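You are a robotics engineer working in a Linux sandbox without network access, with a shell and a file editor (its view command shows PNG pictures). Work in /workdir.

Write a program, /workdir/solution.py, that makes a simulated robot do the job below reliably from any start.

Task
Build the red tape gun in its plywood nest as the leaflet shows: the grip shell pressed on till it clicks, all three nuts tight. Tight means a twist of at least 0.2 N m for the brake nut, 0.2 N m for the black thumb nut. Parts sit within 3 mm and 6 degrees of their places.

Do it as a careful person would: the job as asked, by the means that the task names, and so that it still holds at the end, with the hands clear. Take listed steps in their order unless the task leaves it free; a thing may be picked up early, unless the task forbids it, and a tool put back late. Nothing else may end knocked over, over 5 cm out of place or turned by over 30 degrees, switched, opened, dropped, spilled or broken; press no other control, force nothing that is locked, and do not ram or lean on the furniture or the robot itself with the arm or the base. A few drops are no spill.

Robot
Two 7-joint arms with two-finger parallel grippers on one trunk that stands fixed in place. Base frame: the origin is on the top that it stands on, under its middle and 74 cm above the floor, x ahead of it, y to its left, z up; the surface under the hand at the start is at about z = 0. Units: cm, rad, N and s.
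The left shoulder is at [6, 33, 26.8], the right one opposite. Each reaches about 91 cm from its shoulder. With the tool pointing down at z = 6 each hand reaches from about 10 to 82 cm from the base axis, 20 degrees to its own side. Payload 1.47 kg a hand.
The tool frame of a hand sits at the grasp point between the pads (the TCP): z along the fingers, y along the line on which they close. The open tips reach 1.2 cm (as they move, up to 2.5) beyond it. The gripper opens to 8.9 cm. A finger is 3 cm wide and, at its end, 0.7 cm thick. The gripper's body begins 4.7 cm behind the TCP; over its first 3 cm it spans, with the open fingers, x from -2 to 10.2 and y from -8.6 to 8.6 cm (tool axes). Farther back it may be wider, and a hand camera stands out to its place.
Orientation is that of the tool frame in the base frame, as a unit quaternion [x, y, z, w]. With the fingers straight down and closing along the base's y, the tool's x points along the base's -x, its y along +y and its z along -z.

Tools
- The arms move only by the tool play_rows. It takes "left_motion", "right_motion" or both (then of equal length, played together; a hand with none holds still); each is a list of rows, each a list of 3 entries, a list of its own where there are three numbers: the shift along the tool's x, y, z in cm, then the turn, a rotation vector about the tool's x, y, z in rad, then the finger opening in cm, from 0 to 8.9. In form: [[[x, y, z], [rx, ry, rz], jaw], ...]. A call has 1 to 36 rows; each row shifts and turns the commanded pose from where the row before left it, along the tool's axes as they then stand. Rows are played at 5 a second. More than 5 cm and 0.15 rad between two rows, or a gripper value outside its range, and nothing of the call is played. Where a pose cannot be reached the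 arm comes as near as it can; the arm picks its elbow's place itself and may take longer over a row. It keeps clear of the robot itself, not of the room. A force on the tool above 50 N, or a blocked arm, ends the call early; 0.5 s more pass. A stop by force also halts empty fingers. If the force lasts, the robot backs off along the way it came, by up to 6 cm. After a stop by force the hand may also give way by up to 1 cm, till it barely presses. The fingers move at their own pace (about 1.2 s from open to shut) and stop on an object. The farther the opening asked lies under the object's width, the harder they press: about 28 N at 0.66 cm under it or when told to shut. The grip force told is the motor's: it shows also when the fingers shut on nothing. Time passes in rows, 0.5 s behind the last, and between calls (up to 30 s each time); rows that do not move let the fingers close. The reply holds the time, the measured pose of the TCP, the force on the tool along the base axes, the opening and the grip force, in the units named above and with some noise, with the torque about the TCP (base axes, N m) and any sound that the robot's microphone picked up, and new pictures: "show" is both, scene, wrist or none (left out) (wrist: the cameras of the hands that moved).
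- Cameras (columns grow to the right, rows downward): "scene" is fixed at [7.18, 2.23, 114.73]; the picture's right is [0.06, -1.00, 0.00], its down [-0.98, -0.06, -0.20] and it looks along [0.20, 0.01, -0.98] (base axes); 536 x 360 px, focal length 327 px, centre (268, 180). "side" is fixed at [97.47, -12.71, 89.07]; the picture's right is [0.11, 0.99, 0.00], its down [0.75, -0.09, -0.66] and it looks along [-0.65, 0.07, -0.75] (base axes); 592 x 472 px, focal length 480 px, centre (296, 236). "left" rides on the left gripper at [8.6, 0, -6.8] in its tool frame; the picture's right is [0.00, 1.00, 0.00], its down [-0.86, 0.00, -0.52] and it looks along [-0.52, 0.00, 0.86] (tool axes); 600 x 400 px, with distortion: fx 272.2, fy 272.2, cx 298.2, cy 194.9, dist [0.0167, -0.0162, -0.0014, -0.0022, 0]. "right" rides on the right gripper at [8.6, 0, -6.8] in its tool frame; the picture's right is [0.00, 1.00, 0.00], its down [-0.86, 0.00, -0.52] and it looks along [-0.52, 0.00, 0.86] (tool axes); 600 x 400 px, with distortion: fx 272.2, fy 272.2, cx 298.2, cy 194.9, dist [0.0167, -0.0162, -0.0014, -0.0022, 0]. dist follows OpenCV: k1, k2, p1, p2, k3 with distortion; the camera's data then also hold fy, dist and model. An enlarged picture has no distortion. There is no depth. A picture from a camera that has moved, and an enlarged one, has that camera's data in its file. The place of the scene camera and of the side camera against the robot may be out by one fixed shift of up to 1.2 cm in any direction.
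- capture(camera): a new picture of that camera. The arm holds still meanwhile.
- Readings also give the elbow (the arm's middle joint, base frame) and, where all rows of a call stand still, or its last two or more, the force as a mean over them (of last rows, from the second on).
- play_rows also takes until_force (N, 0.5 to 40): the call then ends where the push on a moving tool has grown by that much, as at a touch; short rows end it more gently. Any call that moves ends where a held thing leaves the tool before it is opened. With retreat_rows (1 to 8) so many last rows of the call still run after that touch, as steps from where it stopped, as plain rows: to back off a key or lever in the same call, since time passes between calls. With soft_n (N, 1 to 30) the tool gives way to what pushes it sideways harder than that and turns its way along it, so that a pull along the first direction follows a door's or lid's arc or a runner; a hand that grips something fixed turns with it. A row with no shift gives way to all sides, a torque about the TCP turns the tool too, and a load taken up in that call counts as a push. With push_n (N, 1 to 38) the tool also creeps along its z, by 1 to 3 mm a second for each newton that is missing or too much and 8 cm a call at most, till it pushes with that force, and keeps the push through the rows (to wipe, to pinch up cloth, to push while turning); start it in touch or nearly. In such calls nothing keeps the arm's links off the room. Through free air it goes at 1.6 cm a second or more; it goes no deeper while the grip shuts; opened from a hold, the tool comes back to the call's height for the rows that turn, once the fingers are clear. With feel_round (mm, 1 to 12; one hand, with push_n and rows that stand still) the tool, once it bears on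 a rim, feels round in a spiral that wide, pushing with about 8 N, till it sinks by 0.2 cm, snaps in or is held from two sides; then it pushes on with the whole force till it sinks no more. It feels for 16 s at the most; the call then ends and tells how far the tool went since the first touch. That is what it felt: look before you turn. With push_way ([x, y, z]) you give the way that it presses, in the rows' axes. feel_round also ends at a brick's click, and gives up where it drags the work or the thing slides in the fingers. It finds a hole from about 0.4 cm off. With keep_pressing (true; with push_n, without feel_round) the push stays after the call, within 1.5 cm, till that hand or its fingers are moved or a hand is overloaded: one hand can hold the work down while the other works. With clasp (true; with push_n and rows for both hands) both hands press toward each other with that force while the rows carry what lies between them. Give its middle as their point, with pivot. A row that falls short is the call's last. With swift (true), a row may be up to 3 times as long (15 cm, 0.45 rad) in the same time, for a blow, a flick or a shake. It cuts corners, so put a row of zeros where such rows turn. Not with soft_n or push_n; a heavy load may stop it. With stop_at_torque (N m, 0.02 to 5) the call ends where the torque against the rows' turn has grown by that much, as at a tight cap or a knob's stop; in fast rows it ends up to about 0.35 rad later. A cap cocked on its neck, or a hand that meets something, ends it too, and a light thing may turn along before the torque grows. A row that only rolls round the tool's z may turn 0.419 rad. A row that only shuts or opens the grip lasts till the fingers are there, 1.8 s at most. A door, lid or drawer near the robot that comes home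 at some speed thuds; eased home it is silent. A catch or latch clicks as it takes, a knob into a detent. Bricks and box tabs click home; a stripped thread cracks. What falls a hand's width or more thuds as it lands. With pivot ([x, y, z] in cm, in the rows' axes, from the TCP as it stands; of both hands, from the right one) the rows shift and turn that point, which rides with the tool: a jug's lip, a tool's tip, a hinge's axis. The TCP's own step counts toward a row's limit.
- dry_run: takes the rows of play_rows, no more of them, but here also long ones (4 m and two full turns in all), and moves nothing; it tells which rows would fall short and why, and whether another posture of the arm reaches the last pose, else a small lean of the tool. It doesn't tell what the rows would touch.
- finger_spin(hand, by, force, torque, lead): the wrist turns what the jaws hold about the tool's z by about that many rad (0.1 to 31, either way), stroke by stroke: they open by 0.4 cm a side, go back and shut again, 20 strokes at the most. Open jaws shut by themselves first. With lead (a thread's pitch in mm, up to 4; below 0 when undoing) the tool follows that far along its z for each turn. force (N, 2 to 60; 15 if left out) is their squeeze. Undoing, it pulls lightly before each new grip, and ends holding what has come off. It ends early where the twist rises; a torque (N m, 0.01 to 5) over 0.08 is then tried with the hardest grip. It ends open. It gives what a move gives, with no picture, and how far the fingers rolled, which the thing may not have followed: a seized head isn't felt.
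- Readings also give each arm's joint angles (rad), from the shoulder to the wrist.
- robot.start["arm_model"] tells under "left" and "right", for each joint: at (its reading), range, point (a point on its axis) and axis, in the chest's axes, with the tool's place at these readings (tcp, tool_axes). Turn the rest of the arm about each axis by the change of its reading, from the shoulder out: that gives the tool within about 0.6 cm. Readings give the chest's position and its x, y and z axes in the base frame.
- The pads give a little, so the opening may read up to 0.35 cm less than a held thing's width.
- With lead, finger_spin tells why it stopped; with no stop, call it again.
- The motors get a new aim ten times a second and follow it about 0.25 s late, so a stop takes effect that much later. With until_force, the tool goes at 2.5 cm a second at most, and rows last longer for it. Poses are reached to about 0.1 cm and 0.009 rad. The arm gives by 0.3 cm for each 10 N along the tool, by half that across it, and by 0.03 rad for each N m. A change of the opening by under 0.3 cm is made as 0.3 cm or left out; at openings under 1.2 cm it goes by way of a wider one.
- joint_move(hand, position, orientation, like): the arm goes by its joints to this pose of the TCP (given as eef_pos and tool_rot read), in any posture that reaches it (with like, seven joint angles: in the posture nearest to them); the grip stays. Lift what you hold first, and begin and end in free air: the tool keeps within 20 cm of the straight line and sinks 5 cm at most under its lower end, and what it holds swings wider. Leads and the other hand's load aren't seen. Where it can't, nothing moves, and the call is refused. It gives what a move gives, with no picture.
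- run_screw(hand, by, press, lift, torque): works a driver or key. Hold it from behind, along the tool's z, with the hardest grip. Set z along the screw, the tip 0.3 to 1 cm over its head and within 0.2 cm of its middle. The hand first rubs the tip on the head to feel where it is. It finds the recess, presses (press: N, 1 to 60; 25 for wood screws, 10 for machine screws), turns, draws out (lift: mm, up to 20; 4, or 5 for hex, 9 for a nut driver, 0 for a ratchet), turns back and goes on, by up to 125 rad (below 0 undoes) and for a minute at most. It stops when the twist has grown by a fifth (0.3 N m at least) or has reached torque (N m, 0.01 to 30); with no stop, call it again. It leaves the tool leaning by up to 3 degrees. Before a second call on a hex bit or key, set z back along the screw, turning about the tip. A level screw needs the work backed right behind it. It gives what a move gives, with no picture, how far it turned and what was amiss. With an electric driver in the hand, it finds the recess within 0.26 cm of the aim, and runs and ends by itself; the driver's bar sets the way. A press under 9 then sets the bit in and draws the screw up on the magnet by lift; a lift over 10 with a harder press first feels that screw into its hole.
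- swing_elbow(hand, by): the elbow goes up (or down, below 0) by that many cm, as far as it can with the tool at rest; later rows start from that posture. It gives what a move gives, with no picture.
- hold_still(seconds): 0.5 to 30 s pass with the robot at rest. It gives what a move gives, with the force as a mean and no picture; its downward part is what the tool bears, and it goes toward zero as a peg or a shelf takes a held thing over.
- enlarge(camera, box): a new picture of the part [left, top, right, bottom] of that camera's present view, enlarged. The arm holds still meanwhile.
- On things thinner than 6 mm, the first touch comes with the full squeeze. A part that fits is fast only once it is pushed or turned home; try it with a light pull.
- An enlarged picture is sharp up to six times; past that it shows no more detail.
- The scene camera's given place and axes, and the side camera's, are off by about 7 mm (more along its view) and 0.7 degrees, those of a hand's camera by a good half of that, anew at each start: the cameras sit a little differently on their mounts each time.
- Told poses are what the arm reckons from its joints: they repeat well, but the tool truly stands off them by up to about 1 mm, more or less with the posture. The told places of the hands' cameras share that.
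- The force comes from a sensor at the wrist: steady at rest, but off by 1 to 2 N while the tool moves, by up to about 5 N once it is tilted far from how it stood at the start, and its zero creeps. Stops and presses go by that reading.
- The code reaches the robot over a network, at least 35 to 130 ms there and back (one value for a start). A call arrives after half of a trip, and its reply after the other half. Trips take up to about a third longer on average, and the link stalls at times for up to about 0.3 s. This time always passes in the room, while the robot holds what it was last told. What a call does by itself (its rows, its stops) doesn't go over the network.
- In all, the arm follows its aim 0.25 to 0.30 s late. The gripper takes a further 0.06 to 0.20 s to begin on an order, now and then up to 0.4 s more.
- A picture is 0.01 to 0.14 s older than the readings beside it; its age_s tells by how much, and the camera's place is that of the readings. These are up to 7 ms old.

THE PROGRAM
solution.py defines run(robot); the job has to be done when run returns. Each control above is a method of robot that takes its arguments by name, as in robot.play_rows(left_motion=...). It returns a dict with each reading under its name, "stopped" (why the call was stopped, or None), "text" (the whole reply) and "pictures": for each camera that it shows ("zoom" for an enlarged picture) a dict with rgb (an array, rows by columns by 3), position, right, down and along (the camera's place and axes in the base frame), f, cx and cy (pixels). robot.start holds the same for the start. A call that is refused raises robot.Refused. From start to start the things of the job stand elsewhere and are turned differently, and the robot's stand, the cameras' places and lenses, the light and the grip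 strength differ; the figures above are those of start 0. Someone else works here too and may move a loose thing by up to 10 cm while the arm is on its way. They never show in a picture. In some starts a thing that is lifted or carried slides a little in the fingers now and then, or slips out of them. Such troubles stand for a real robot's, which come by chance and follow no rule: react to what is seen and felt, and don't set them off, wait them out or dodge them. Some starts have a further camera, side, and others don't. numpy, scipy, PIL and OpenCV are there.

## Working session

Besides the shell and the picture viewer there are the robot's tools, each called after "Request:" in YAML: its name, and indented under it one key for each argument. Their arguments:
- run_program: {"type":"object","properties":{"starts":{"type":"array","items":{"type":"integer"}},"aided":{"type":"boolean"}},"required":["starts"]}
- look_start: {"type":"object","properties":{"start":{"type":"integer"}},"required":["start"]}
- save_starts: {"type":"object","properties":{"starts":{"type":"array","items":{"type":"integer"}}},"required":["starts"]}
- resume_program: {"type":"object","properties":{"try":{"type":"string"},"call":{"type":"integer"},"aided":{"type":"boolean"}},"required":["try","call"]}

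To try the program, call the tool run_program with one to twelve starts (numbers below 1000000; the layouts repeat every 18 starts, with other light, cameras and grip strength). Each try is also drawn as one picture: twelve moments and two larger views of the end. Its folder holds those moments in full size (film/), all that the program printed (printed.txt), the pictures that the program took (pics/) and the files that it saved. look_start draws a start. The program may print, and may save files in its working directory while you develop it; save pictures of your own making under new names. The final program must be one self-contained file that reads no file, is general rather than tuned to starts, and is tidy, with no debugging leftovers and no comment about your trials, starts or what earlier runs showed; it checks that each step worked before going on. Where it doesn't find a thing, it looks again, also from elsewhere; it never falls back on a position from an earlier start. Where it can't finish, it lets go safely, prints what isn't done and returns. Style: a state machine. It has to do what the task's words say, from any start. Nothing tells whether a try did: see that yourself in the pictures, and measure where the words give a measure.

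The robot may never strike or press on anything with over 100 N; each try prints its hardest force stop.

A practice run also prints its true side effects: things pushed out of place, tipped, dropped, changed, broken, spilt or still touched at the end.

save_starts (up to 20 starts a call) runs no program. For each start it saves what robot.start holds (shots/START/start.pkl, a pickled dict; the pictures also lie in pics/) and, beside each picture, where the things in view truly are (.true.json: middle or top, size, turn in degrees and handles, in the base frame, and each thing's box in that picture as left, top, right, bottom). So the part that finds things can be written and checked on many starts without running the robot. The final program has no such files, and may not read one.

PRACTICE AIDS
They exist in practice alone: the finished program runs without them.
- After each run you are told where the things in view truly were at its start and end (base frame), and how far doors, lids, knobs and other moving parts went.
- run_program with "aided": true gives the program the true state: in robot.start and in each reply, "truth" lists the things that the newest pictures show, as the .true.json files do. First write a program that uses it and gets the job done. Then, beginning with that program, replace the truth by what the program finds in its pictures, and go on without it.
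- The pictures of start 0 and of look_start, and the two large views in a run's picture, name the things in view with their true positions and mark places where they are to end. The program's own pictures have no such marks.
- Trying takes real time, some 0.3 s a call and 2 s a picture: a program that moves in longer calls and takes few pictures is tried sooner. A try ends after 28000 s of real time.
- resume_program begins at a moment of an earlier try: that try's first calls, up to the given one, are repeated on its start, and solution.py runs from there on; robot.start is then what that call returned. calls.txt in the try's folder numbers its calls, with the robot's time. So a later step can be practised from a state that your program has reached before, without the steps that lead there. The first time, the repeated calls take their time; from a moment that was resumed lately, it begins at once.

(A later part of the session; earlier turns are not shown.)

```bash
cd /workdir && cat runs/019_start8/out.txt | cut -c1-250 | head -330
```

```text
[0 t=0.0 cpu=1] start grip shell
[2 t=2.2 cpu=1] find_frame grip shell
[8 t=19.0 cpu=4] calibrate grip shell
   calib 5 [-0.38  0.12 -0.02] [0.002 0.005 0.001] [26.45 32.3   0.  ] -0.0013 0.65
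   calib 5 [-0.17 -0.09  0.23] [0.005 0.004 0.012] [26.47 32.3   0.  ] -0.0012 0.59
[88 t=100.3 cpu=6] take_stock grip shell
   search side plate (array([29.6, 12.5,  1.3]), 0.0) 2
   search tape roll (array([-1.5, 13.3,  2.4]), 0.0) 0
   confirm tape hub [18.1 16.9 -0. ] 0.52
   search tape hub (array([18.1, 16.9,  2. ]), 0.0) 1
   confirm tape wiper [43. 56.  1.] 0.73
   search tape wiper (array([39.3, 55.6,  1.6]), 1.35) 79
   search brake pad (array([21.9, 73.3,  1.9]), 0.0) 0
   confirm brake nut [38.1 16.6  0. ] 0.76
   search brake nut (array([38.1, 16.7,  0.9]), 0.0) 2
   search brass washer (array([21.6, 61.4,  1.9]), 0.0) 0
   search black thumb nut (array([48.4,  2.5,  0.8]), 0.0) 0
   confirm black thumb nut [15.9 -2.6  0. ] 0.73
   search black thumb nut (array([16. , -2.6,  0.8]), 0.0) 2
   search grip shell (array([30.8, -4.3,  0.8]), 0.0) 1
   search spacer sleeve (array([44.2, 68.8,  2.6]), 0.0) 0
   confirm spacer sleeve [12.8 45.  -0. ] 0.77
   search spacer sleeve (array([12.7, 45. ,  2.6]), 0.0) 2
   search rubber roller (array([17.6, 44.6,  2.5]), 0.0) 0
   search tape guide (array([13.1, 69.8,  2.5]), 0.0) 1
   search brake spring (array([46.1, 83.1,  0.6]), 0.0) 0
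[201 t=342.7 cpu=106] choose_part grip shell
[201 t=342.7 cpu=106] approach grip shell
   pick left w=3.40 tilt=0.00 aside=0.00 overlap=1.04 tcp=[30.8 -4.3  3. ] -> carry
[203 t=351.2 cpu=106] locate grip shell
   fit grip shell v39 s=0.50 d=[ 0.02  0.   -0.  ] r=[-0.    -0.001 -0.004]
   fit grip shell v40 s=0.42 d=[ 0.01  0.03 -0.01] r=[-0.001 -0.001 -0.004]
[206 t=352.6 cpu=106] grasp grip shell
[210 t=358.6 cpu=106] carry grip shell
[212 t=365.4 cpu=106] align grip shell
   fit grip shell v41 s=0.40 d=[ 0.06  0.02 -0.02] r=[0.006 0.005 0.002]
   fit grip shell v41 s=0.45 d=[ 0.08  0.01 -0.05] r=[0.019 0.008 0.001]
   fit frame v41 s=0.70 d=[-0.02  0.   -0.02] r=[ 0.001 -0.001  0.   ]
   fit grip shell v43 s=0.39 d=[ 0.06  0.01 -0.01] r=[0.005 0.004 0.003]
   fit grip shell v43 s=0.43 d=[ 0.07  0.01 -0.04] r=[0.02  0.005 0.003]
   fit frame v43 s=0.66 d=[ 0.03  0.   -0.01] r=[ 0.001 -0.001  0.003]
[219 t=369.2 cpu=106] engage grip shell
   mv l to z=5.74 err=[ 0.01 -0.01  0.04] rot=[ 0.002 -0.003  0.001] F=[-0.1  0.  -0.2] w=3.41 
   fit grip shell v45 s=0.36 d=[ 0.04  0.01 -0.01] r=[0.003 0.004 0.003]
   fit grip shell v45 s=0.41 d=[ 0.23 -0.02 -0.3 ] r=[-0.     0.042  0.004]
[221 t=371.4 cpu=107] lower grip shell
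   mv l to z=5.60 err=[0.03 0.02 0.16] rot=[0.001 0.001 0.   ] F=[-0.3  0.1  0.7] w=3.41 TOUCH
[222 t=372.7 cpu=107] let_go grip shell
[224 t=375.8 cpu=107] inspect grip shell
   fit grip shell v46 s=0.51 d=[-0.03  0.05  0.24] r=[0.042] all: 0.51@0.2 0.40@0.1 0.38@1.1
[234 t=381.3 cpu=107] snap grip shell
   mv l to z=6.64 err=[-0.    0.04  0.46] rot=[-0.     0.003  0.001] F=[-0.4 -0.3  1.1] w=0.0 TOUCH
   press 7.08 [-2.1 -1.1  8.7]
   press 7.07 [-5.7  0.  17.3]
   press 7.06 [-4.9 -1.6 25.4]
   SOUND heard snap
   press 6.96 [-6.3 -2.  30.6]
[242 t=394.7 cpu=107] inspect grip shell
   fit grip shell v48 s=0.55 d=[0.07 0.06 0.08] r=[0.026] all: 0.55@0.1 0.52@0.2 0.38@1.0
[252 t=400.0 cpu=107] next_part grip shell
[252 t=400.0 cpu=107] choose_part tape wiper
[252 t=400.0 cpu=107] approach tape wiper
   pick left w=6.77 tilt=-0.55 aside=0.00 overlap=1.56 tcp=[38.4 54.4  3.5] -> set_down
[254 t=405.6 cpu=108] locate tape wiper
   fit tape wiper v50 s=0.56 d=[-0.    0.1  -0.04] r=[-0.001 -0.001 -0.003]
   fit tape wiper v51 s=0.57 d=[ 0.  0. -0.] r=[ 0.    -0.001  0.002]
[257 t=407.0 cpu=108] grasp tape wiper
[261 t=413.7 cpu=108] set_down tape wiper
   fit tape wiper v52 s=0.59 d=[ 0.16 -0.11  0.18] r=[ 0.01  -0.023 -0.037]
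   fit tape wiper v52 s=0.68 d=[ 0.   -0.08  0.33] r=[ 0.022  0.034 -0.031]
   mv l to z=6.04 err=[0.01 0.03 0.1 ] rot=[0.002 0.005 0.001] F=[-0.3  0.1  0.2] w=6.75 stopped in row 28 (left hand): the arm was blocked; the commanded pose is now the measured one
TROUBLE tape wiper set_down the left arm was stopped on its way: stopped in row 28 (left hand): the arm was blocked; the commanded pose is
Trouble in set_down: the left arm was stopped on its way: stopped in row 28 (left hand): the arm was blocked; the commanded pose is now the measured one
[264 t=420.4 cpu=108] recover tape wiper
[265 t=421.9 cpu=108] carry tape wiper
[265 t=421.9 cpu=108] set_down tape wiper
   fit tape wiper v53 s=0.60 d=[-0.02  0.01  0.04] r=[ 0.002  0.002 -0.   ]
   fit tape wiper v53 s=0.60 d=[-0.04  0.01  0.05] r=[0.002 0.009 0.   ]
   mv l to z=6.06 err=[-0.09 -0.02 -0.02] rot=[ 0.005  0.003 -0.001] F=[-0.4 -0.3 -0.1] w=6.75 
   mv l to z=4.46 err=[ 0.02 -0.02  0.09] rot=[ 0.003  0.005 -0.   ] F=[-0.5 -0.4  0.6] w=6.75 TOUCH
   mv l to z=11.55 err=[-0.01  0.03  0.02] rot=[-0.002 -0.001  0.   ] F=[-0.3  0.   0.1] w=7.44 
[271 t=432.8 cpu=109] approach tape wiper
   pick left w=1.10 tilt=0.00 aside=0.00 overlap=2.00 tcp=[25.2 -3.   5.5] -> carry
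[273 t=437.1 cpu=109] locate tape wiper
   fit tape wiper v54 s=0.64 d=[ 0.14 -0.01 -0.  ] r=[ 0.001 -0.     0.004]
   fit tape wiper v55 s=0.61 d=[ 0.05  0.02 -0.  ] r=[ 0.    -0.001  0.   ]
[276 t=438.3 cpu=109] grasp tape wiper
[280 t=445.2 cpu=109] carry tape wiper
[282 t=452.5 cpu=109] align tape wiper
   fit tape wiper v56 s=0.45 d=[-0.03 -0.02  0.01] r=[-0.001  0.001  0.003]
   fit tape wiper v56 s=0.45 d=[-0.05 -0.02  0.04] r=[-0.001  0.002  0.004]
   fit frame v56 s=0.77 d=[ 0.05 -0.02 -0.  ] r=[ 0.002 -0.001 -0.003]
   fit tape wiper v58 s=0.45 d=[-0.03 -0.02  0.01] r=[-0.     0.001  0.003]
   fit tape wiper v58 s=0.45 d=[-0.05 -0.02  0.03] r=[-0.001  0.002  0.003]
   fit frame v58 s=0.80 d=[ 0.03 -0.01 -0.01] r=[ 0.002 -0.001  0.   ]
[289 t=456.4 cpu=109] engage tape wiper
   mv l to z=9.98 err=[ 0.03 -0.03 -0.  ] rot=[-0.001 -0.001  0.001] F=[-0.2 -0.2  0.3] w=1.03 
   fit tape wiper v60 s=0.45 d=[-0.03 -0.02  0.01] r=[-0.001  0.001  0.004]
   fit tape wiper v60 s=0.45 d=[-0.04 -0.02  0.02] r=[-0.001  0.002  0.004]
[291 t=458.6 cpu=109] lower tape wiper
   mv l to z=6.83 err=[0.07 0.   0.01] rot=[ 0.001 -0.002  0.001] F=[0.  0.2 1.3] w=1.03 
[292 t=461.8 cpu=109] let_go tape wiper
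[294 t=465.1 cpu=110] inspect tape wiper
   fit tape wiper v61 s=0.62 d=[0.   0.06 0.02] r=[0.028] all: 0.62@0.0 0.62@0.0 0.23@1.8 0.22@1.3 0.18@2.2 0.16@0.6
[301 t=476.1 cpu=110] next_part tape wiper
[301 t=476.1 cpu=110] choose_part tape guide
[301 t=476.1 cpu=110] approach tape guide
   pick left w=1.10 tilt=0.00 aside=0.00 overlap=2.02 tcp=[13.3 69.   5.5] -> carry
[304 t=487.4 cpu=110] locate tape guide
   fit tape guide v63 s=0.61 d=[0.01 0.08 0.01] r=[0.001 0.001 0.003]
   fit tape guide v64 s=0.60 d=[ 0.02 -0.    0.  ] r=[-0.001 -0.001 -0.   ]
[307 t=488.6 cpu=110] grasp tape guide
[311 t=495.4 cpu=110] carry tape guide
[313 t=502.2 cpu=110] align tape guide
   fit tape guide v65 s=0.65 d=[ 0.06 -0.02 -0.04] r=[-0.003  0.003 -0.007]
   fit tape guide v65 s=0.65 d=[ 0.07 -0.02 -0.05] r=[-0.003  0.003 -0.008]
   fit frame v65 s=0.76 d=[-0.09  0.09 -0.01] r=[-0.     0.001  0.005]
   fit tape guide v67 s=0.64 d=[ 0.02 -0.03 -0.  ] r=[-0.001  0.003 -0.01 ]
   fit tape guide v67 s=0.65 d=[ 0.02 -0.03 -0.  ] r=[-0.001  0.004 -0.011]
   fit frame v67 s=0.71 d=[0.04 0.01 0.01] r=[-0.001 -0.     0.001]
[320 t=506.0 cpu=111] engage tape guide
   mv l to z=9.97 err=[ 0.01  0.04 -0.01] rot=[ 0.004 -0.001  0.002] F=[-0.1  0.1 -0.2] w=1.03 
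   fit tape guide v69 s=0.63 d=[ 0.01 -0.03 -0.  ] r=[-0.001  0.003 -0.01 ]
   fit tape guide v69 s=0.64 d=[ 0.02 -0.03 -0.  ] r=[-0.001  0.003 -0.011]
[322 t=508.2 cpu=111] lower tape guide
   mv l to z=6.67 err=[ 0.04 -0.01 -0.  ] rot=[-0.007  0.001  0.001] F=[0.  0.1 0.2] w=1.03 
[323 t=511.4 cpu=111] let_go tape guide
[325 t=514.4 cpu=111] inspect tape guide
   fit tape guide v70 s=0.68 d=[ 0.11 -0.05  0.01] r=[0.001] all: 0.68@0.0 0.68@0.0 0.25@0.9 0.22@1.1 0.22@2.4 0.20@2.7
[331 t=520.1 cpu=111] next_part tape guide
[331 t=520.1 cpu=111] choose_part rubber roller
[331 t=520.1 cpu=111] approach rubber roller
   pick left w=2.80 tilt=-0.30 aside=0.00 overlap=2.06 tcp=[18.  44.9  5.4] -> set_down
[365 t=529.8 cpu=114] locate rubber roller
   fit rubber roller v72 s=0.69 d=[-0.11  0.04 -0.01] r=[-0.001 -0.001  0.001]
   fit rubber roller v73 s=0.66 d=[-0.03  0.02 -0.01] r=[ 0. -0.  0.]
[368 t=531.0 cpu=115] grasp rubber roller
[372 t=538.0 cpu=115] set_down rubber roller
   fit rubber roller v74 s=0.51 d=[ 0.01 -0.02  0.02] r=[ 0.001  0.002 -0.001]
   fit rubber roller v74 s=0.52 d=[ 0.01 -0.02  0.02] r=[ 0.001  0.003 -0.001]
   mv l to z=6.98 err=[-0.04 -0.01  0.08] rot=[-0.002  0.002  0.   ] F=[-0.4  0.1 -0.1] w=2.75 
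   mv l to z=5.38 err=[-0.07 -0.05  0.12] rot=[-0.001  0.003  0.002] F=[-0.4  0.   0.8] w=2.75 TOUCH
   mv l to z=12.50 err=[-0.03  0.02  0.01] rot=[ 0.002 -0.001 -0.   ] F=[-0.1  0.3  0.2] w=3.43 
[378 t=550.5 cpu=115] approach rubber roller
   pick left w=2.80 tilt=0.00 aside=0.00 overlap=2.00 tcp=[50.  19.9  5.5] -> carry
[380 t=554.3 cpu=116] locate rubber roller
   fit rubber roller v75 s=0.82 d=[-0.08 -0.05 -0.01] r=[-0.001  0.     0.   ]
   fit rubber roller v76 s=0.80 d=[-0.    0.01 -0.  ] r=[-0. -0.  0.]
[383 t=555.6 cpu=116] grasp rubber roller
[387 t=562.5 cpu=116] carry rubber roller
[389 t=566.1 cpu=117] align rubber roller
   fit rubber roller v77 s=0.61 d=[-0.03 -0.02  0.01] r=[ 0.004 -0.005  0.   ]
   fit rubber roller v77 s=0.61 d=[-0.03 -0.02  0.01] r=[ 0.004 -0.005  0.   ]
   fit frame v77 s=0.65 d=[ 0.01 -0.02 -0.  ] r=[-0.001  0.    -0.002]
   fit rubber roller v79 s=0.60 d=[-0.03 -0.02  0.01] r=[ 0.003 -0.005  0.   ]
   fit rubber roller v79 s=0.60 d=[-0.04 -0.02  0.02] r=[ 0.004 -0.005  0.   ]
   fit frame v79 s=0.64 d=[ 0.01  0.01 -0.01] r=[-0.     0.001 -0.   ]
[396 t=569.8 cpu=117] engage rubber roller
   mv l to z=11.86 err=[-0.01  0.04  0.01] rot=[ 0.002  0.001 -0.001] F=[0.2 0.  0. ] w=2.75 
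   fit rubber roller v81 s=0.61 d=[-0.03 -0.02  0.02] r=[ 0.003 -0.004  0.   ]
   fit rubber roller v81 s=0.61 d=[-0.04 -0.02  0.02] r=[ 0.004 -0.004  0.   ]
[398 t=572.1 cpu=117] lower rubber roller
   mv l to z=8.89 err=[0.06 0.03 0.01] rot=[ 0.003  0.    -0.001] F=[-0.1 -0.1 -0.2] w=2.75 
[399 t=575.1 cpu=117] let_go rubber roller
[401 t=578.3 cpu=117] inspect rubber roller
   fit rubber roller v82 s=0.76 d=[ 0.07 -0.02  0.03] r=[0.002] all: 0.76@0.0 0.75@0.0 0.29@0.6 0.23@5.0 0.22@1.2 0.20@1.9
[407 t=584.0 cpu=117] next_part rubber roller
[407 t=584.0 cpu=117] choose_part spacer sleeve
[407 t=584.0 cpu=117] approach spacer sleeve
   pick left w=1.30 tilt=-0.00 aside=0.00 overlap=2.02 tcp=[44.2 68.8  5.7] -> carry
[409 t=588.7 cpu=119] locate spacer sleeve
   fit spacer sleeve v84 s=0.76 d=[-0.06  0.11  0.  ] r=[-0.001 -0.002 -0.001]
   fit spacer sleeve v85 s=0.71 d=[-0.05 -0.04  0.  ] r=[-0.001  0.    -0.001]
[412 t=589.9 cpu=119] grasp spacer sleeve
[416 t=596.8 cpu=119] carry spacer sleeve
[418 t=601.0 cpu=119] align spacer sleeve
   fit spacer sleeve v86 s=0.62 d=[ 0.03 -0.01 -0.01] r=[-0.005  0.003  0.   ]
   fit spacer sleeve v86 s=0.62 d=[ 0.04 -0.01 -0.03] r=[-0.006  0.001  0.   ]
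   fit frame v86 s=0.63 d=[ 0.03 -0.01  0.02] r=[-0.002  0.    -0.001]
   fit spacer sleeve v88 s=0.59 d=[ 0.02 -0.01 -0.01] r=[-0.005  0.003  0.   ]
   fit spacer sleeve v88 s=0.59 d=[ 0.03 -0.01 -0.02] r=[-0.006  0.002  0.   ]
   fit frame v88 s=0.71 d=[-0.06  0.07 -0.  ] r=[0.001 0.001 0.002]
[425 t=604.8 cpu=119] engage spacer sleeve
   mv l to z=12.88 err=[ 0.01 -0.03  0.02] rot=[-0.001  0.001  0.002] F=[-0.1 -0.2  0. ] w=1.28 
   fit spacer sleeve v90 s=0.60 d=[ 0.02 -0.01 -0.01] r=[-0.005  0.003  0.   ]
   fit spacer sleeve v90 s=0.60 d=[ 0.04 -0.02 -0.02] r=[-0.006  0.002  0.   ]
[427 t=607.0 cpu=119] lower spacer sleeve
   mv l to z=6.88 err=[ 0.    0.06 -0.04] rot=[0.001 0.    0.002] F=[-0.1  0.   0.6] w=1.28 
[428 t=612.2 cpu=119] let_go spacer sleeve
[430 t=615.3 cpu=119] inspect spacer sleeve
   fit spacer sleeve v91 s=0.69 d=[ 0.04 -0.01  0.03] r=[0.001] all: 0.69@0.0 0.47@0.2 0.37@0.8 0.34@1.3 0.27@1.9 0.27@2.2
[436 t=620.9 cpu=120] next_part spacer sleeve
[436 t=620.9 cpu=120] choose_part spacer sleeve
[436 t=620.9 cpu=120] approach spacer sleeve
   pick left w=1.30 tilt=-0.80 aside=0.00 overlap=2.10 tcp=[13.4 45.8  5.6] -> set_down
[454 t=629.7 cpu=123] locate spacer sleeve
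   fit spacer sleeve v93 s=0.71 d=[ 0.   -0.02  0.04] r=[ 0.001 -0.001 -0.   ]
   fit spacer sleeve v94 s=0.73 d=[ 0.03  0.01 -0.  ] r=[-0. -0. -0.]
[457 t=630.9 cpu=124] grasp spacer sleeve
[461 t=638.8 cpu=124] set_down spacer sleeve
   fit spacer sleeve v95 s=0.63 d=[-0.01 -0.03  0.01] r=[-0.004 -0.001  0.013]
   fit spacer sleeve v95 s=0.64 d=[-0.   -0.03  0.  ] r=[-0.006 -0.01   0.014]
   mv l to z=7.06 err=[0.06 0.04 0.03] rot=[-0.     0.001  0.002] F=[0.2 0.1 0.1] w=1.28 
   mv l to z=5.46 err=[0.05 0.08 0.16] rot=[-0.001  0.001  0.005] F=[-0.3 -0.4  1. ] w=1.28 TOUCH
   mv l to z=12.61 err=[0.01 0.02 0.04] rot=[0. 0. 0.] F=[-0.1 -0.4  0.2] w=2.0 
[467 t=651.2 cpu=124] approach spacer sleeve
   pick left w=1.30 tilt=0.00 aside=0.00 overlap=2.00 tcp=[50.  19.9  5.7] -> carry
[469 t=655.3 cpu=125] locate spacer sleeve
   fit spacer sleeve v96 s=0.75 d=[ 0.09  0.08 -0.01] r=[ 0.001 -0.     0.   ]
   fit spacer sleeve v97 s=0.73 d=[ 0.    0.03 -0.01] r=[ 0. -0. -0.]
[472 t=656.5 cpu=125] grasp spacer sleeve
[476 t=663.1 cpu=125] carry spacer sleeve
[478 t=666.2 cpu=125] align spacer sleeve
   fit spacer sleeve v98 s=0.58 d=[ 0.02 -0.02  0.02] r=[-0.004  0.005  0.   ]
   fit spacer sleeve v98 s=0.58 d=[-0.01 -0.02  0.06] r=[-0.005  0.009  0.   ]
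   fit frame v98 s=0.67 d=[ 0.09 -0.05 -0.01] r=[ 0.    -0.002 -0.003]
   fit spacer sleeve v100 s=0.54 d=[ 0.03 -0.02  0.02] r=[-0.002  0.005  0.   ]
   fit spacer sleeve v100 s=0.52 d=[ 0.01 -0.02  0.04] r=[-0.003  0.008  0.   ]
   fit frame v100 s=0.69 d=[-0.06 -0.01 -0.01] r=[ 0.    -0.001  0.005]
[485 t=670.1 cpu=125] engage spacer sleeve
   mv l to z=12.89 err=[0.04 0.02 0.03] rot=[-0.001  0.002  0.001] F=[0.4 0.1 0.7] w=1.28 
   fit spacer sleeve v102 s=0.55 d=[ 0.03 -0.02  0.02] r=[-0.002  0.005  0.   ]
   fit spacer sleeve v102 s=0.55 d=[ 0.01 -0.02  0.04] r=[-0.003  0.008  0.   ]
[487 t=672.3 cpu=126] lower spacer sleeve
   mv l to z=6.89 err=[-0.03  0.04 -0.05] rot=[-0.001  0.002  0.001] F=[-0.3 -0.3  1.3] w=1.28 
[488 t=677.5 cpu=126] let_go spacer sleeve
[490 t=680.6 cpu=126] inspect spacer sleeve
   fit spacer sleeve v103 s=0.64 d=[0.03 0.02 0.04] r=[0.006] all: 0.64@0.0 0.49@0.3 0.45@0.8 0.37@1.3 0.30@1.8 0.29@2.1
[496 t=686.2 cpu=126] next_part spacer sleeve
[496 t=686.2 cpu=126] choose_part side plate
[496 t=686.2 cpu=126] approach side plate
   pick left w=5.40 tilt=0.00 aside=0.00 overlap=0.30 tcp=[30.  12.1  3.1] -> carry
[498 t=694.0 cpu=126] locate side plate
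   fit side plate v105 s=0.71 d=[ 0.1   0.03 -0.03] r=[0.001 0.    0.001]
   fit side plate v106 s=0.74 d=[ 0.01  0.01 -0.02] r=[ 0.001 -0.     0.001]
[501 t=695.4 cpu=126] grasp side plate
[505 t=702.0 cpu=126] carry side plate
[507 t=706.0 cpu=126] align side plate
   fit side plate v107 s=0.68 d=[-0.03 -0.1   0.03] r=[ 0.001 -0.001 -0.007]
   fit side plate v107 s=0.68 d=[-0.04 -0.1   0.03] r=[ 0.001 -0.001 -0.007]
   fit frame v107 s=0.68 d=[ 0.06  0.07 -0.  ] r=[ 0.001  0.001 -0.003]
   fit side plate v109 s=0.69 d=[-0.03 -0.1   0.03] r=[ 0.001 -0.    -0.007]
   fit side plate v109 s=0.69 d=[-0.04 -0.11  0.03] r=[ 0.    -0.001 -0.007]
   fit frame v109 s=0.69 d=[ 0.02 -0.03  0.  ] r=[ 0.001  0.001 -0.001]
[514 t=709.7 cpu=127] engage side plate
   mv l to z=9.03 err=[ 0.01  0.04 -0.01] rot=[0.002 0.001 0.002] F=[ 0.5  0.1 -0.8] w=5.48 
   fit side plate v111 s=0.66 d=[-0.03 -0.1   0.02] r=[-0.    -0.    -0.007]
   fit side plate v111 s=0.66 d=[-0.03 -0.1   0.03] r=[-0.001 -0.001 -0.007]
[516 t=712.0 cpu=127] lower side plate
   mv l to z=8.23 err=[ 0.    0.02 -0.01] rot=[0.001 0.001 0.002] F=[ 0.  -0.2 -0.6] w=5.48 
[517 t=713.6 cpu=127] let_go side plate
[519 t=716.6 cpu=127] inspect side plate
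   fit side plate v112 s=0.61 d=[-0.01 -0.05  0.02] r=[0.011] all: 0.61@0.0 0.61@0.0 0.47@0.1 0.11@1.1
[525 t=722.1 cpu=127] next_part side plate
[525 t=722.1 cpu=127] choose_part black thumb nut
[525 t=722.1 cpu=127] approach black thumb nut
   pick left w=2.58 tilt=-0.00 aside=0.00 overlap=1.18 tcp=[48.4  2.5  2.8] -> carry
[527 t=726.7 cpu=128] locate black thumb nut
   fit black thumb nut v114 s=0.72 d=[0.1  0.   0.02] r=[ 0.001  0.001 -0.002]
   fit black thumb nut v115 s=0.62 d=[ 0.01 -0.02  0.01] r=[ 0.     0.001 -0.002]
[530 t=728.1 cpu=128] grasp black thumb nut
[534 t=734.5 cpu=128] carry black thumb nut
[536 t=739.6 cpu=128] align black thumb nut
   fit black thumb nut v116 s=0.56 d=[-0.03 -0.02  0.02] r=[-0.    -0.002  0.002]
   fit black thumb nut v116 s=0.56 d=[-0.06 -0.02  0.05] r=[ 0.001 -0.006  0.001]
   fit frame v116 s=0.55 d=[-0.09 -0.01 -0.  ] r=[-0.001 -0.001 -0.   ]
   fit black thumb nut v118 s=0.56 d=[-0.03 -0.02  0.02] r=[ 0.001 -0.004 -0.   ]
   fit black thumb nut v118 s=0.57 d=[-0.06 -0.02  0.04] r=[ 0.002 -0.007 -0.   ]
   fit frame v118 s=0.54 d=[ 0.01 -0.01 -0.01] r=[-0.    -0.     0.002]
[543 t=743.4 cpu=129] engage black thumb nut
   mv l to z=10.02 err=[-0.01  0.01  0.08] rot=[0.002 0.001 0.002] F=[-0.7 -0.5  2. ] w=2.64 
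   fit black thumb nut v120 s=0.59 d=[-0.03 -0.02  0.02] r=[-0.    -0.005 -0.001]
   fit black thumb nut v120 s=0.59 d=[-0.04 -0.02  0.03] r=[ 0.001 -0.008 -0.002]
[545 t=745.7 cpu=129] lower black thumb nut
   mv l to z=10.07 err=[-0.01  0.01  0.03] rot=[0.002 0.001 0.002] F=[-0.7 -0.5  2.1] w=2.64 
[546 t=746.9 cpu=129] let_go black thumb nut
[548 t=749.9 cpu=129] inspect black thumb nut
   fit black thumb nut v121 s=0.60 d=[ 0.03 -0.05  0.64] r=[0.007] all: 0.60@0.6 0.59@0.6 0.16@0.1
[554 t=755.3 cpu=129] tighten black thumb nut
   spin 19.199 [32.88 38.64 10.  ] 
   spin 15.708 [32.9  38.64  9.75] 
   spin 3.211 [32.87 38.61  9.82] the twist at the wrist rose to the torque asked for
[563 t=925.8 cpu=129] inspect black thumb nut
   fit black thumb nut v123 s=0.71 d=[-0.03 -0.02  0.06] r=[0.008] all: 0.71@0.1 0.71@0.1 0.13@0.7
[569 t=931.2 cpu=129] next_part black thumb nut
[569 t=931.2 cpu=129] choose_part black thumb nut
[569 t=931.2 cpu=129] approach black thumb nut
   pick left w=2.58 tilt=0.00 aside=0.00 overlap=1.18 tcp=[16.  -2.6  2.8] -> carry
[571 t=938.8 cpu=130] locate black thumb nut
   fit black thumb nut v125 s=0.59 d=[-0.04 -0.02 -0.  ] r=[ 0.001 -0.    -0.006]
   fit black thumb nut v126 s=0.60 d=[ 0.01 -0.02 -0.04] r=[-0.     0.    -0.006]
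[574 t=940.1 cpu=131] grasp black thumb nut
[578 t=946.6 cpu=131] carry black thumb nut
[580 t=951.7 cpu=131] align black thumb nut
   fit black thumb nut v127 s=0.58 d=[ 0.03 -0.03 -0.  ] r=[-0.006  0.008  0.   ]
   fit black thumb nut v127 s=0.58 d=[-0.08 -0.02  0.09] r=[-0.011 -0.004 -0.   ]
   fit frame v127 s=0.52 d=[-0.01 -0.   -0.01] r=[-0.001  0.002  0.004]
   fit black thumb nut v129 s=0.57 d=[ 0.02 -0.03  0.01] r=[-0.003  0.008 -0.003]
   fit black thumb nut v129 s=0.57 d=[-0.07 -0.02  0.08] r=[-0.012 -0.003  0.002]
   fit frame v129 s=0.47 d=[ 0.02 -0.01 -0.01] r=[-0.     0.    -0.002]
[587 t=955.5 cpu=131] engage black thumb nut
   mv l to z=10.02 err=[-0.02 -0.03  0.13] rot=[ 0.003 -0.001  0.002] F=[-0.1  0.   0.7] w=2.64 TOUCH
   fit black thumb nut v131 s=0.56 d=[-0.02 -0.02  0.04] r=[-0.005  0.012 -0.002]
   fit black thumb nut v131 s=0.57 d=[-0.06 -0.02  0.07] r=[-0.011  0.008 -0.001]
[589 t=957.8 cpu=131] lower black thumb nut
   mv l to z=10.10 err=[0.   0.   0.05] rot=[0. 0. 0.] F=[0.  0.  0.7] w=2.64 
[590 t=959.0 cpu=131] let_go black thumb nut
[592 t=962.0 cpu=131] inspect black thumb nut
   fit black thumb nut v132 s=0.67 d=[-0.04 -0.03  0.63] r=[0.012] all: 0.67@0.6 0.67@0.6 0.17@0.1
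[598 t=967.5 cpu=131] tighten black thumb nut
   spin 19.024 [34.68 28.84  9.97] 
   spin 15.708 [34.65 28.83  9.74] 
   spin 3.194 [34.69 28.77  9.84] the twist at the wrist rose to the torque asked for
[607 t=1137.4 cpu=132] inspect black thumb nut
   fit black thumb nut v134 s=0.66 d=[-0.11 -0.02  0.08] r=[0.004] all: 0.66@0.1 0.65@0.1 0.17@0.7
[613 t=1142.8 cpu=132] next_part black thumb nut
[613 t=1142.8 cpu=132] choose_part brake pad
[613 t=1142.8 cpu=132] approach brake pad
   pick left w=3.60 tilt=-0.00 aside=0.00 overlap=0.40 tcp=[21.9 73.3  3.9] -> carry
[615 t=1148.5 cpu=133] locate brake pad
   fit brake pad v136 s=0.67 d=[-0.04  0.08  0.05] r=[-0.001  0.001  0.   ]
   fit brake pad v137 s=0.71 d=[ 0.01 -0.01  0.04] r=[-0.001  0.     0.   ]
[618 t=1149.9 cpu=133] grasp brake pad
[622 t=1155.7 cpu=133] carry brake pad
[624 t=1161.5 cpu=133] align brake pad
   fit brake pad v138 s=0.69 d=[ 0.04 -0.02 -0.02] r=[-0.002 -0.001 -0.   ]
   fit brake pad v138 s=0.69 d=[ 0.06 -0.02 -0.05] r=[-0.002  0.002  0.   ]
   fit frame v138 s=0.57 d=[-0.14 -0.01  0.01] r=[-0.002  0.001 -0.007]
   fit brake pad v140 s=0.67 d=[ 0.04 -0.02 -0.02] r=[-0.002 -0.001 -0.   ]
   fit brake pad v140 s=0.68 d=[ 0.06 -0.02 -0.05] r=[-0.003  0.003  0.   ]
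```

```bash
cd /workdir && cat runs/019_start8/out.txt | cut -c1-330 | tail -n +331 | grep -v "   fit"; ls runs/019_start8 | grep -v "^st_\|^fit_"; cat runs/019_start8/printed.txt | head -30
```

```text
[631 t=1165.5 cpu=134] engage brake pad
   mv l to z=10.51 err=[-0.01  0.02  0.04] rot=[ 0.001  0.001 -0.001] F=[0.  0.4 0.5] w=3.43 
[633 t=1167.7 cpu=134] lower brake pad
   mv l to z=4.69 err=[-0.06 -0.04  0.26] rot=[ 0.001  0.    -0.001] F=[ 0.1 -0.4  0.5] w=3.43 
[634 t=1173.0 cpu=134] let_go brake pad
[636 t=1176.0 cpu=134] inspect brake pad
[642 t=1181.8 cpu=134] next_part brake pad
[642 t=1181.8 cpu=134] choose_part tape hub
[642 t=1181.8 cpu=134] approach tape hub
   pick right w=2.20 tilt=-0.00 aside=0.00 overlap=0.86 tcp=[18.1 16.9  5.6] -> carry
[662 t=1199.1 cpu=136] locate tape hub
[665 t=1200.5 cpu=136] grasp tape hub
[669 t=1206.7 cpu=136] carry tape hub
[671 t=1209.6 cpu=136] align tape hub
[678 t=1213.4 cpu=137] engage tape hub
   mv r to z=13.95 err=[0.01 0.01 0.  ] rot=[-0.003 -0.    -0.   ] F=[-0.1 -0.1 -0.2] w=2.09 
[680 t=1215.7 cpu=137] lower tape hub
   mv r to z=7.25 err=[-0.    0.08  0.02] rot=[-0.002 -0.    -0.   ] F=[-0.1 -0.3 -0.3] w=2.09 
[681 t=1221.3 cpu=137] let_go tape hub
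[683 t=1224.3 cpu=137] inspect tape hub
[689 t=1232.0 cpu=138] next_part tape hub
[689 t=1232.0 cpu=138] choose_part tape roll
[689 t=1232.0 cpu=138] approach tape roll
   pick right w=1.11 tilt=0.00 aside=0.00 overlap=1.52 tcp=[ 2.4 14.4  5.8] -> carry
[697 t=1255.0 cpu=140] locate tape roll
[700 t=1256.4 cpu=140] grasp tape roll
[704 t=1263.1 cpu=140] carry tape roll
[706 t=1268.9 cpu=140] align tape roll
[713 t=1272.7 cpu=140] engage tape roll
   mv r to z=9.85 err=[ 0.02 -0.02 -0.03] rot=[-0.002  0.003 -0.002] F=[-0.3 -0.1 -0.8] w=1.08 
[715 t=1275.0 cpu=140] lower tape roll
   mv r to z=7.75 err=[ 0.03 -0.04  0.01] rot=[-0.001  0.002 -0.002] F=[-0.6 -0.4 -0.8] w=1.08 
[716 t=1277.3 cpu=140] let_go tape roll
[718 t=1280.6 cpu=140] inspect tape roll
[724 t=1287.8 cpu=141] next_part tape roll
[724 t=1287.8 cpu=141] choose_part brake spring
[724 t=1287.8 cpu=141] approach brake spring
   pick left w=1.36 tilt=0.00 aside=0.00 overlap=1.02 tcp=[46.1 83.1  2.7] -> carry
[729 t=1300.7 cpu=142] locate brake spring
[732 t=1302.1 cpu=142] grasp brake spring
[736 t=1308.3 cpu=142] carry brake spring
[738 t=1314.8 cpu=142] align brake spring
[745 t=1318.5 cpu=142] engage brake spring
   mv l to z=11.39 err=[-0.   -0.02  0.21] rot=[-0.    -0.002 -0.   ] F=[-0.2  0.1  1. ] w=1.41 TOUCH
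[747 t=1320.7 cpu=142] lower brake spring
   mv l to z=8.73 err=[ 0.03 -0.01  2.86] rot=[-0.    -0.002 -0.   ] F=[ 0.1 -0.2  0.8] w=1.41 TOUCH
   mv l to z=11.79 err=[ 0.   -0.01  0.03] rot=[0. 0. 0.] F=[ 0.1 -0.2  0.7] w=1.41 
   mv l to z=8.73 err=[-0.01  0.04  2.81] rot=[0.    0.002 0.   ] F=[-0.1  0.2  0.4] w=1.41 TOUCH
   mv l to z=11.79 err=[-0.02 -0.02  0.11] rot=[-0.    -0.002 -0.   ] F=[-0.1  0.3  0.6] w=1.41 
   mv l to z=8.73 err=[-0.03  0.01  2.77] rot=[0.    0.001 0.   ] F=[-0.5  0.3  0.6] w=1.41 TOUCH
   FEEL moved [-0.33  0.04 -1.21] in tool axes [-0.21  0.03  1.24] stopped in row 2 (left hand): it sank and bears again, or is held from two sides; the commanded pose is now th
   mv l to z=8.73 err=[-0.03  0.    1.59] rot=[0. 0. 0.] F=[-1.1  0.1  0.4] w=1.41 TOUCH
[754 t=1332.9 cpu=143] let_go brake spring
[756 t=1336.2 cpu=143] inspect brake spring
[762 t=1341.8 cpu=143] next_part brake spring
[762 t=1341.8 cpu=143] choose_part brass washer
[762 t=1341.8 cpu=143] approach brass washer
   pick left w=2.20 tilt=0.00 aside=0.00 overlap=0.40 tcp=[21.6 61.4  4. ] -> carry
[764 t=1346.2 cpu=144] locate brass washer
[767 t=1347.5 cpu=144] grasp brass washer
[771 t=1353.6 cpu=144] carry brass washer
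[795 t=1353.6 cpu=145] set_down brass washer
   mv l to z=4.22 err=[-0.06  0.06 -0.12] rot=[ 0.004  0.002 -0.004] F=[-0.1  0.3  0.3] w=2.2 
   mv l to z=2.62 err=[-0.05  0.03 -0.05] rot=[-0.002  0.003 -0.004] F=[ 0.  -0.4  0.8] w=2.2 TOUCH
   mv l to z=9.57 err=[0.08 0.03 0.05] rot=[-0.002 -0.002 -0.   ] F=[0.2 0.2 0.1] w=2.88 
[802 t=1371.5 cpu=145] approach brass washer
   pick left w=2.20 tilt=0.00 aside=0.00 overlap=0.28 tcp=[26.  -1.   2.6] -> carry
[804 t=1374.6 cpu=146] locate brass washer
[807 t=1376.0 cpu=146] grasp brass washer
[811 t=1381.7 cpu=146] carry brass washer
[813 t=1386.6 cpu=146] align brass washer
[820 t=1390.5 cpu=146] engage brass washer
   mv l to z=10.92 err=[-0.02  0.    0.01] rot=[ 0.005 -0.001  0.002] F=[-0.4 -0.1  0.5] w=2.11 
[822 t=1393.3 cpu=147] lower brass washer
   mv l to z=9.42 err=[0.01 0.04 1.08] rot=[ 0.004 -0.001  0.002] F=[-0.4  0.5  0. ] w=2.11 
   mv l to z=10.80 err=[ 0.   -0.01 -0.08] rot=[0. 0. 0.] F=[-0.3  0.2  0.2] w=2.11 
   mv l to z=9.42 err=[ 0.   -0.01  1.3 ] rot=[0. 0. 0.] F=[-0.1  0.2 -0.1] w=2.11 
   mv l to z=11.02 err=[-0.01 -0.02 -0.05] rot=[-0.    -0.002 -0.   ] F=[0.  0.1 0.3] w=2.11 
   mv l to z=9.42 err=[0.   0.06 1.08] rot=[0.    0.001 0.   ] F=[-0.4  0.   0.2] w=2.11 
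   FEEL moved [0.21 0.02 0.16] in tool axes [ 0.2  -0.07 -0.16] stopped in row 2 (left hand): the arm was blocked (arm near the robot's body); the commanded pose is now the m
   mv l to z=9.42 err=[-0.02  0.04  0.02] rot=[-0.004  0.002  0.002] F=[-3.1 -2.1  1.4] w=2.05 
[829 t=1406.6 cpu=147] let_go brass washer
[831 t=1409.6 cpu=147] inspect brass washer
[837 t=1415.0 cpu=147] next_part brass washer
[837 t=1415.0 cpu=147] choose_part brake nut
[837 t=1415.0 cpu=147] approach brake nut
   pick left w=2.58 tilt=-0.00 aside=0.00 overlap=1.18 tcp=[38.1 16.7  2.9] -> carry
[839 t=1421.3 cpu=148] locate brake nut
[842 t=1422.6 cpu=148] grasp brake nut
[846 t=1429.1 cpu=148] carry brake nut
[848 t=1432.8 cpu=149] align brake nut
[855 t=1436.5 cpu=149] engage brake nut
   mv l to z=11.12 err=[-0.01 -0.    0.03] rot=[ 0.005 -0.     0.001] F=[-0.2  0.4  0.4] w=2.55 
[857 t=1439.0 cpu=149] lower brake nut
   mv l to z=10.55 err=[ 0.01 -0.    0.21] rot=[ 0.001  0.    -0.001] F=[ 0.1 -0.4  0.8] w=2.55 TOUCH
[858 t=1440.8 cpu=149] let_go brake nut
[860 t=1443.9 cpu=149] inspect brake nut
[866 t=1449.5 cpu=149] tighten brake nut
   spin 11.17 [26.61 32.44 11.11] 
   mv l to z=11.11 err=[ 0.16 -0.02  0.  ] rot=[ 0.002  0.004 -0.   ] F=[-0.2  0.6  0.1] w=3.92 stopped in row 1 (left hand): the arm was blocked (arm near the robot's body); the commanded pose is now the measured one
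TROUBLE brake nut tighten the left arm was stopped on its way: stopped in row 1 (left hand): the arm was blocked (arm near the robot's b
Trouble in tighten: the left arm was stopped on its way: stopped in row 1 (left hand): the arm was blocked (arm near the robot's body); the commanded pose is now the measured one
[871 t=1520.8 cpu=149] recover brake nut
[873 t=1523.7 cpu=149] inspect brake nut
[879 t=1529.2 cpu=150] tighten brake nut
   spin 5.934 [26.76 32.42 11.16] the arm was blocked (hand on something outside); the commanded pose is now the measured one
   mv l to z=11.16 err=[0.07 0.02 0.07] rot=[-0.002 -0.002 -0.   ] F=[0.1 0.  0.5] w=3.87 stopped in row 2 (left hand): the arm was blocked (arm near the robot's body); the commanded pose is now the measured one
TROUBLE brake nut tighten the left arm was stopped on its way: stopped in row 2 (left hand): the arm was blocked (arm near the robot's b
Trouble in tighten: the left arm was stopped on its way: stopped in row 2 (left hand): the arm was blocked (arm near the robot's body); the commanded pose is now the measured one
[884 t=1572.1 cpu=150] recover brake nut
[886 t=1575.7 cpu=150] inspect brake nut
[892 t=1581.3 cpu=150] tighten brake nut
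   spin 5.934 [26.74 32.41 11.11] the arm was blocked (hand on something outside); the commanded pose is now the measured one
   spin 12.915 [26.56 32.4  11.46] the grip shut on nothing
   spin 0.0 [26.54 32.42 11.47] the jaws are shut, and hold nothing
   spin 0.0 [26.56 32.42 11.46] the jaws are shut, and hold nothing
   spin 0.0 [26.57 32.43 11.46] the jaws are shut, and hold nothing
[906 t=1692.0 cpu=150] inspect brake nut
[912 t=1697.6 cpu=151] give_up brake nut
[912 t=1697.6 cpu=151] finish brake nut
[918 t=1705.9 cpu=151] report brake nut
Not done, still to fit: brake nut.
calls.txt
film
film.png
log.pkl
out.txt
pics
printed.txt
solution.py
views.pkl
TROUBLE tape wiper set_down the left arm was stopped on its way: stopped in row 28 (left hand): the arm was blocked; the commanded pose is
TROUBLE brake nut tighten the left arm was stopped on its way: stopped in row 1 (left hand): the arm was blocked (arm near the robot's b
TROUBLE brake nut tighten the left arm was stopped on its way: stopped in row 2 (left hand): the arm was blocked (arm near the robot's b
Not done, still to fit: brake nut.
 last: report 918
```

View /workdir/runs/019_start8/film.png

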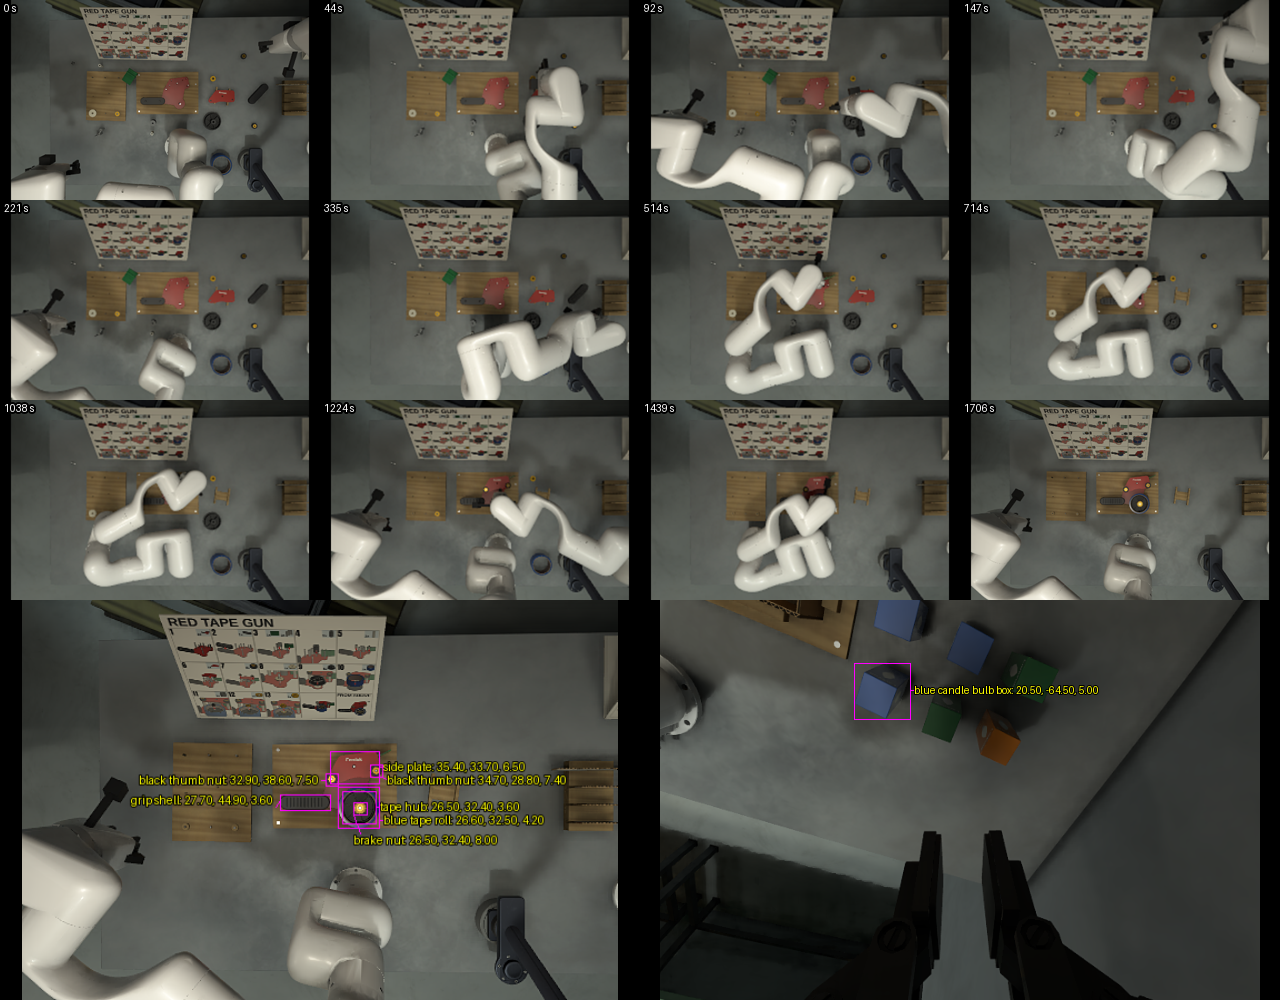

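```bash
cd /workdir
cat dev/rv.py dev/lib.py dev/t_plan.py dev/mont.py; ls runs/019_start6/pics | sed -n 80,100p; ls runs/019_start3/pics | sed -n 70,90p
```

```text
exec(open('/workdir/dev/lib.py').read())
import pickle,io
np.set_printoptions(suppress=True,linewidth=200,precision=3)
def rviews(run):
    D=[]; f=open(f'{run}/views.pkl','rb')
    while True:
        try: D.append(pickle.load(f))
        except EOFError: break
    files=sorted(glob.glob(f'{run}/pics/*_zoom.png'),key=lambda f:int(os.path.basename(f).split('_')[0]))
    files=files[len(files)-len(D):]
    for d,fn in zip(D,files): d['file']=fn
    return D
def rview(D,no,things=None,width=8.9):
    d=dict(D[no]); d['rgb']=cv2.imread(d['file'])[:,:,::-1].copy()
    return View(d,d['camera'],Thing(gripper(round(d.get('width',width),1),False),d['tool']),things or [])
class U(pickle.Unpickler):
    def persistent_load(s,p): return None if p[0]=='robot' else globals()[p[1]] if p[0]=='g' else np.zeros(p[1],np.uint8)
def rstate(run,n,name='*'):
    return U(open(glob.glob(f'{run}/st_{n:04d}_{name}.pkl')[0],'rb')).load()[0]
import sys,glob; sys.path.insert(0,'/workdir/dev')
for _f in sorted(glob.glob('/workdir/dev/src/*.py')): exec(compile(open(_f).read(),_f,'exec'))
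from pio import *
from mont import mont
def toolpose(r,h): return pose(Rotation.from_quat(r[h+'_tool_rot']).as_matrix(),r[h+'_eef_pos'])
def canvas(view,up=1):
    im=np.clip(255*(view.rgb/255)**0.75,0,255).astype(np.uint8)[:,:,::-1].copy()
    return cv2.resize(im,None,fx=up,fy=up) if up!=1 else im
def draw(view,shape,where,up=1,im=None,col=(0,255,0)):
    if im is None: im=canvas(view,up)
    _,px,_,_=view.visible_edges(shape,where)
    for u,v in (px+0.5)*up-0.5: cv2.circle(im,(int(round(u*16)),int(round(v*16))),12,col,-1,cv2.LINE_AA,4)
    return im
exec(open('/workdir/dev/rv.py').read())
import time
def old(run,n,name='*'):
    j=rstate(run,n,name)
    j.__dict__.setdefault('failed_picks',[])
    return j
def show(j,n=4):
    t=time.time()
    for arm,p,st in itertools.islice(j.plans(),n):
        print(f'  {arm.hand} w={p.grip.width:.2f} tilt={p.tilt:.2f} aside={p.aside:.2f} overlap={p.overlap:.2f} slope={math.pi-lean(p.tool):.2f} tcp={p.tool[:3,3].round(1)} head={heading(p.tool):.2f} -> {st.__name__} {time.time()-t:.1f}s')
if __name__=='__main__':
    for run,n in (('runs/016_start1',426),('runs/016_start3',346)):
        j=old(run,n,'approach'); print(run,j.part.kind.name,j.part.centre); show(j,6)
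    for f in sorted(glob.glob('runs/016_start5/st_*_approach.pkl')):
        j=old('runs/016_start5',int(f.split('st_')[1][:4]),'approach'); print(j.part.kind.name); show(j,1)
import sys,cv2,numpy as np
def mont(files,cols,out,gain=1.0,scale=1.0,label=True):
    ims=[]
    for f in files:
        im=cv2.imread(f) if isinstance(f,str) else f
        im=cv2.resize(im,(int(600*scale),int(400*scale)),interpolation=cv2.INTER_AREA)
        if gain!=1: im=(255*(im/255.)**(1/gain)).astype(np.uint8)
        if label and isinstance(f,str): cv2.putText(im,f.split('/')[-1][:-4],(3,14),0,0.5,(0,255,255),1)
        ims.append(im)
    while len(ims)%cols: ims.append(ims[0]*0)
    cv2.imwrite(out,np.vstack([np.hstack(ims[i:i+cols]) for i in range(0,len(ims),cols)]))
if __name__=='__main__':
    mont(sys.argv[5:],int(sys.argv[2]),sys.argv[1],float(sys.argv[3]),float(sys.argv[4]))
1052_zoom.png
1056_zoom.json
1056_zoom.png
1059_zoom.json
1059_zoom.png
1062_zoom.json
1062_zoom.png
1065_zoom.json
1065_zoom.png
1068_zoom.json
1068_zoom.png
106_zoom.json
106_zoom.png
1071_zoom.json
1071_zoom.png
1074_zoom.json
1074_zoom.png
1077_zoom.json
1077_zoom.png
1080_zoom.json
1080_zoom.png
133_zoom.png
136_zoom.json
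136_zoom.png
140_zoom.json
140_zoom.png
144_zoom.json
144_zoom.png
147_zoom.json
147_zoom.png
151_zoom.json
151_zoom.png
154_zoom.json
154_zoom.png
157_zoom.json
157_zoom.png
161_zoom.json
161_zoom.png
164_zoom.json
164_zoom.png
167_zoom.json
167_zoom.png
```

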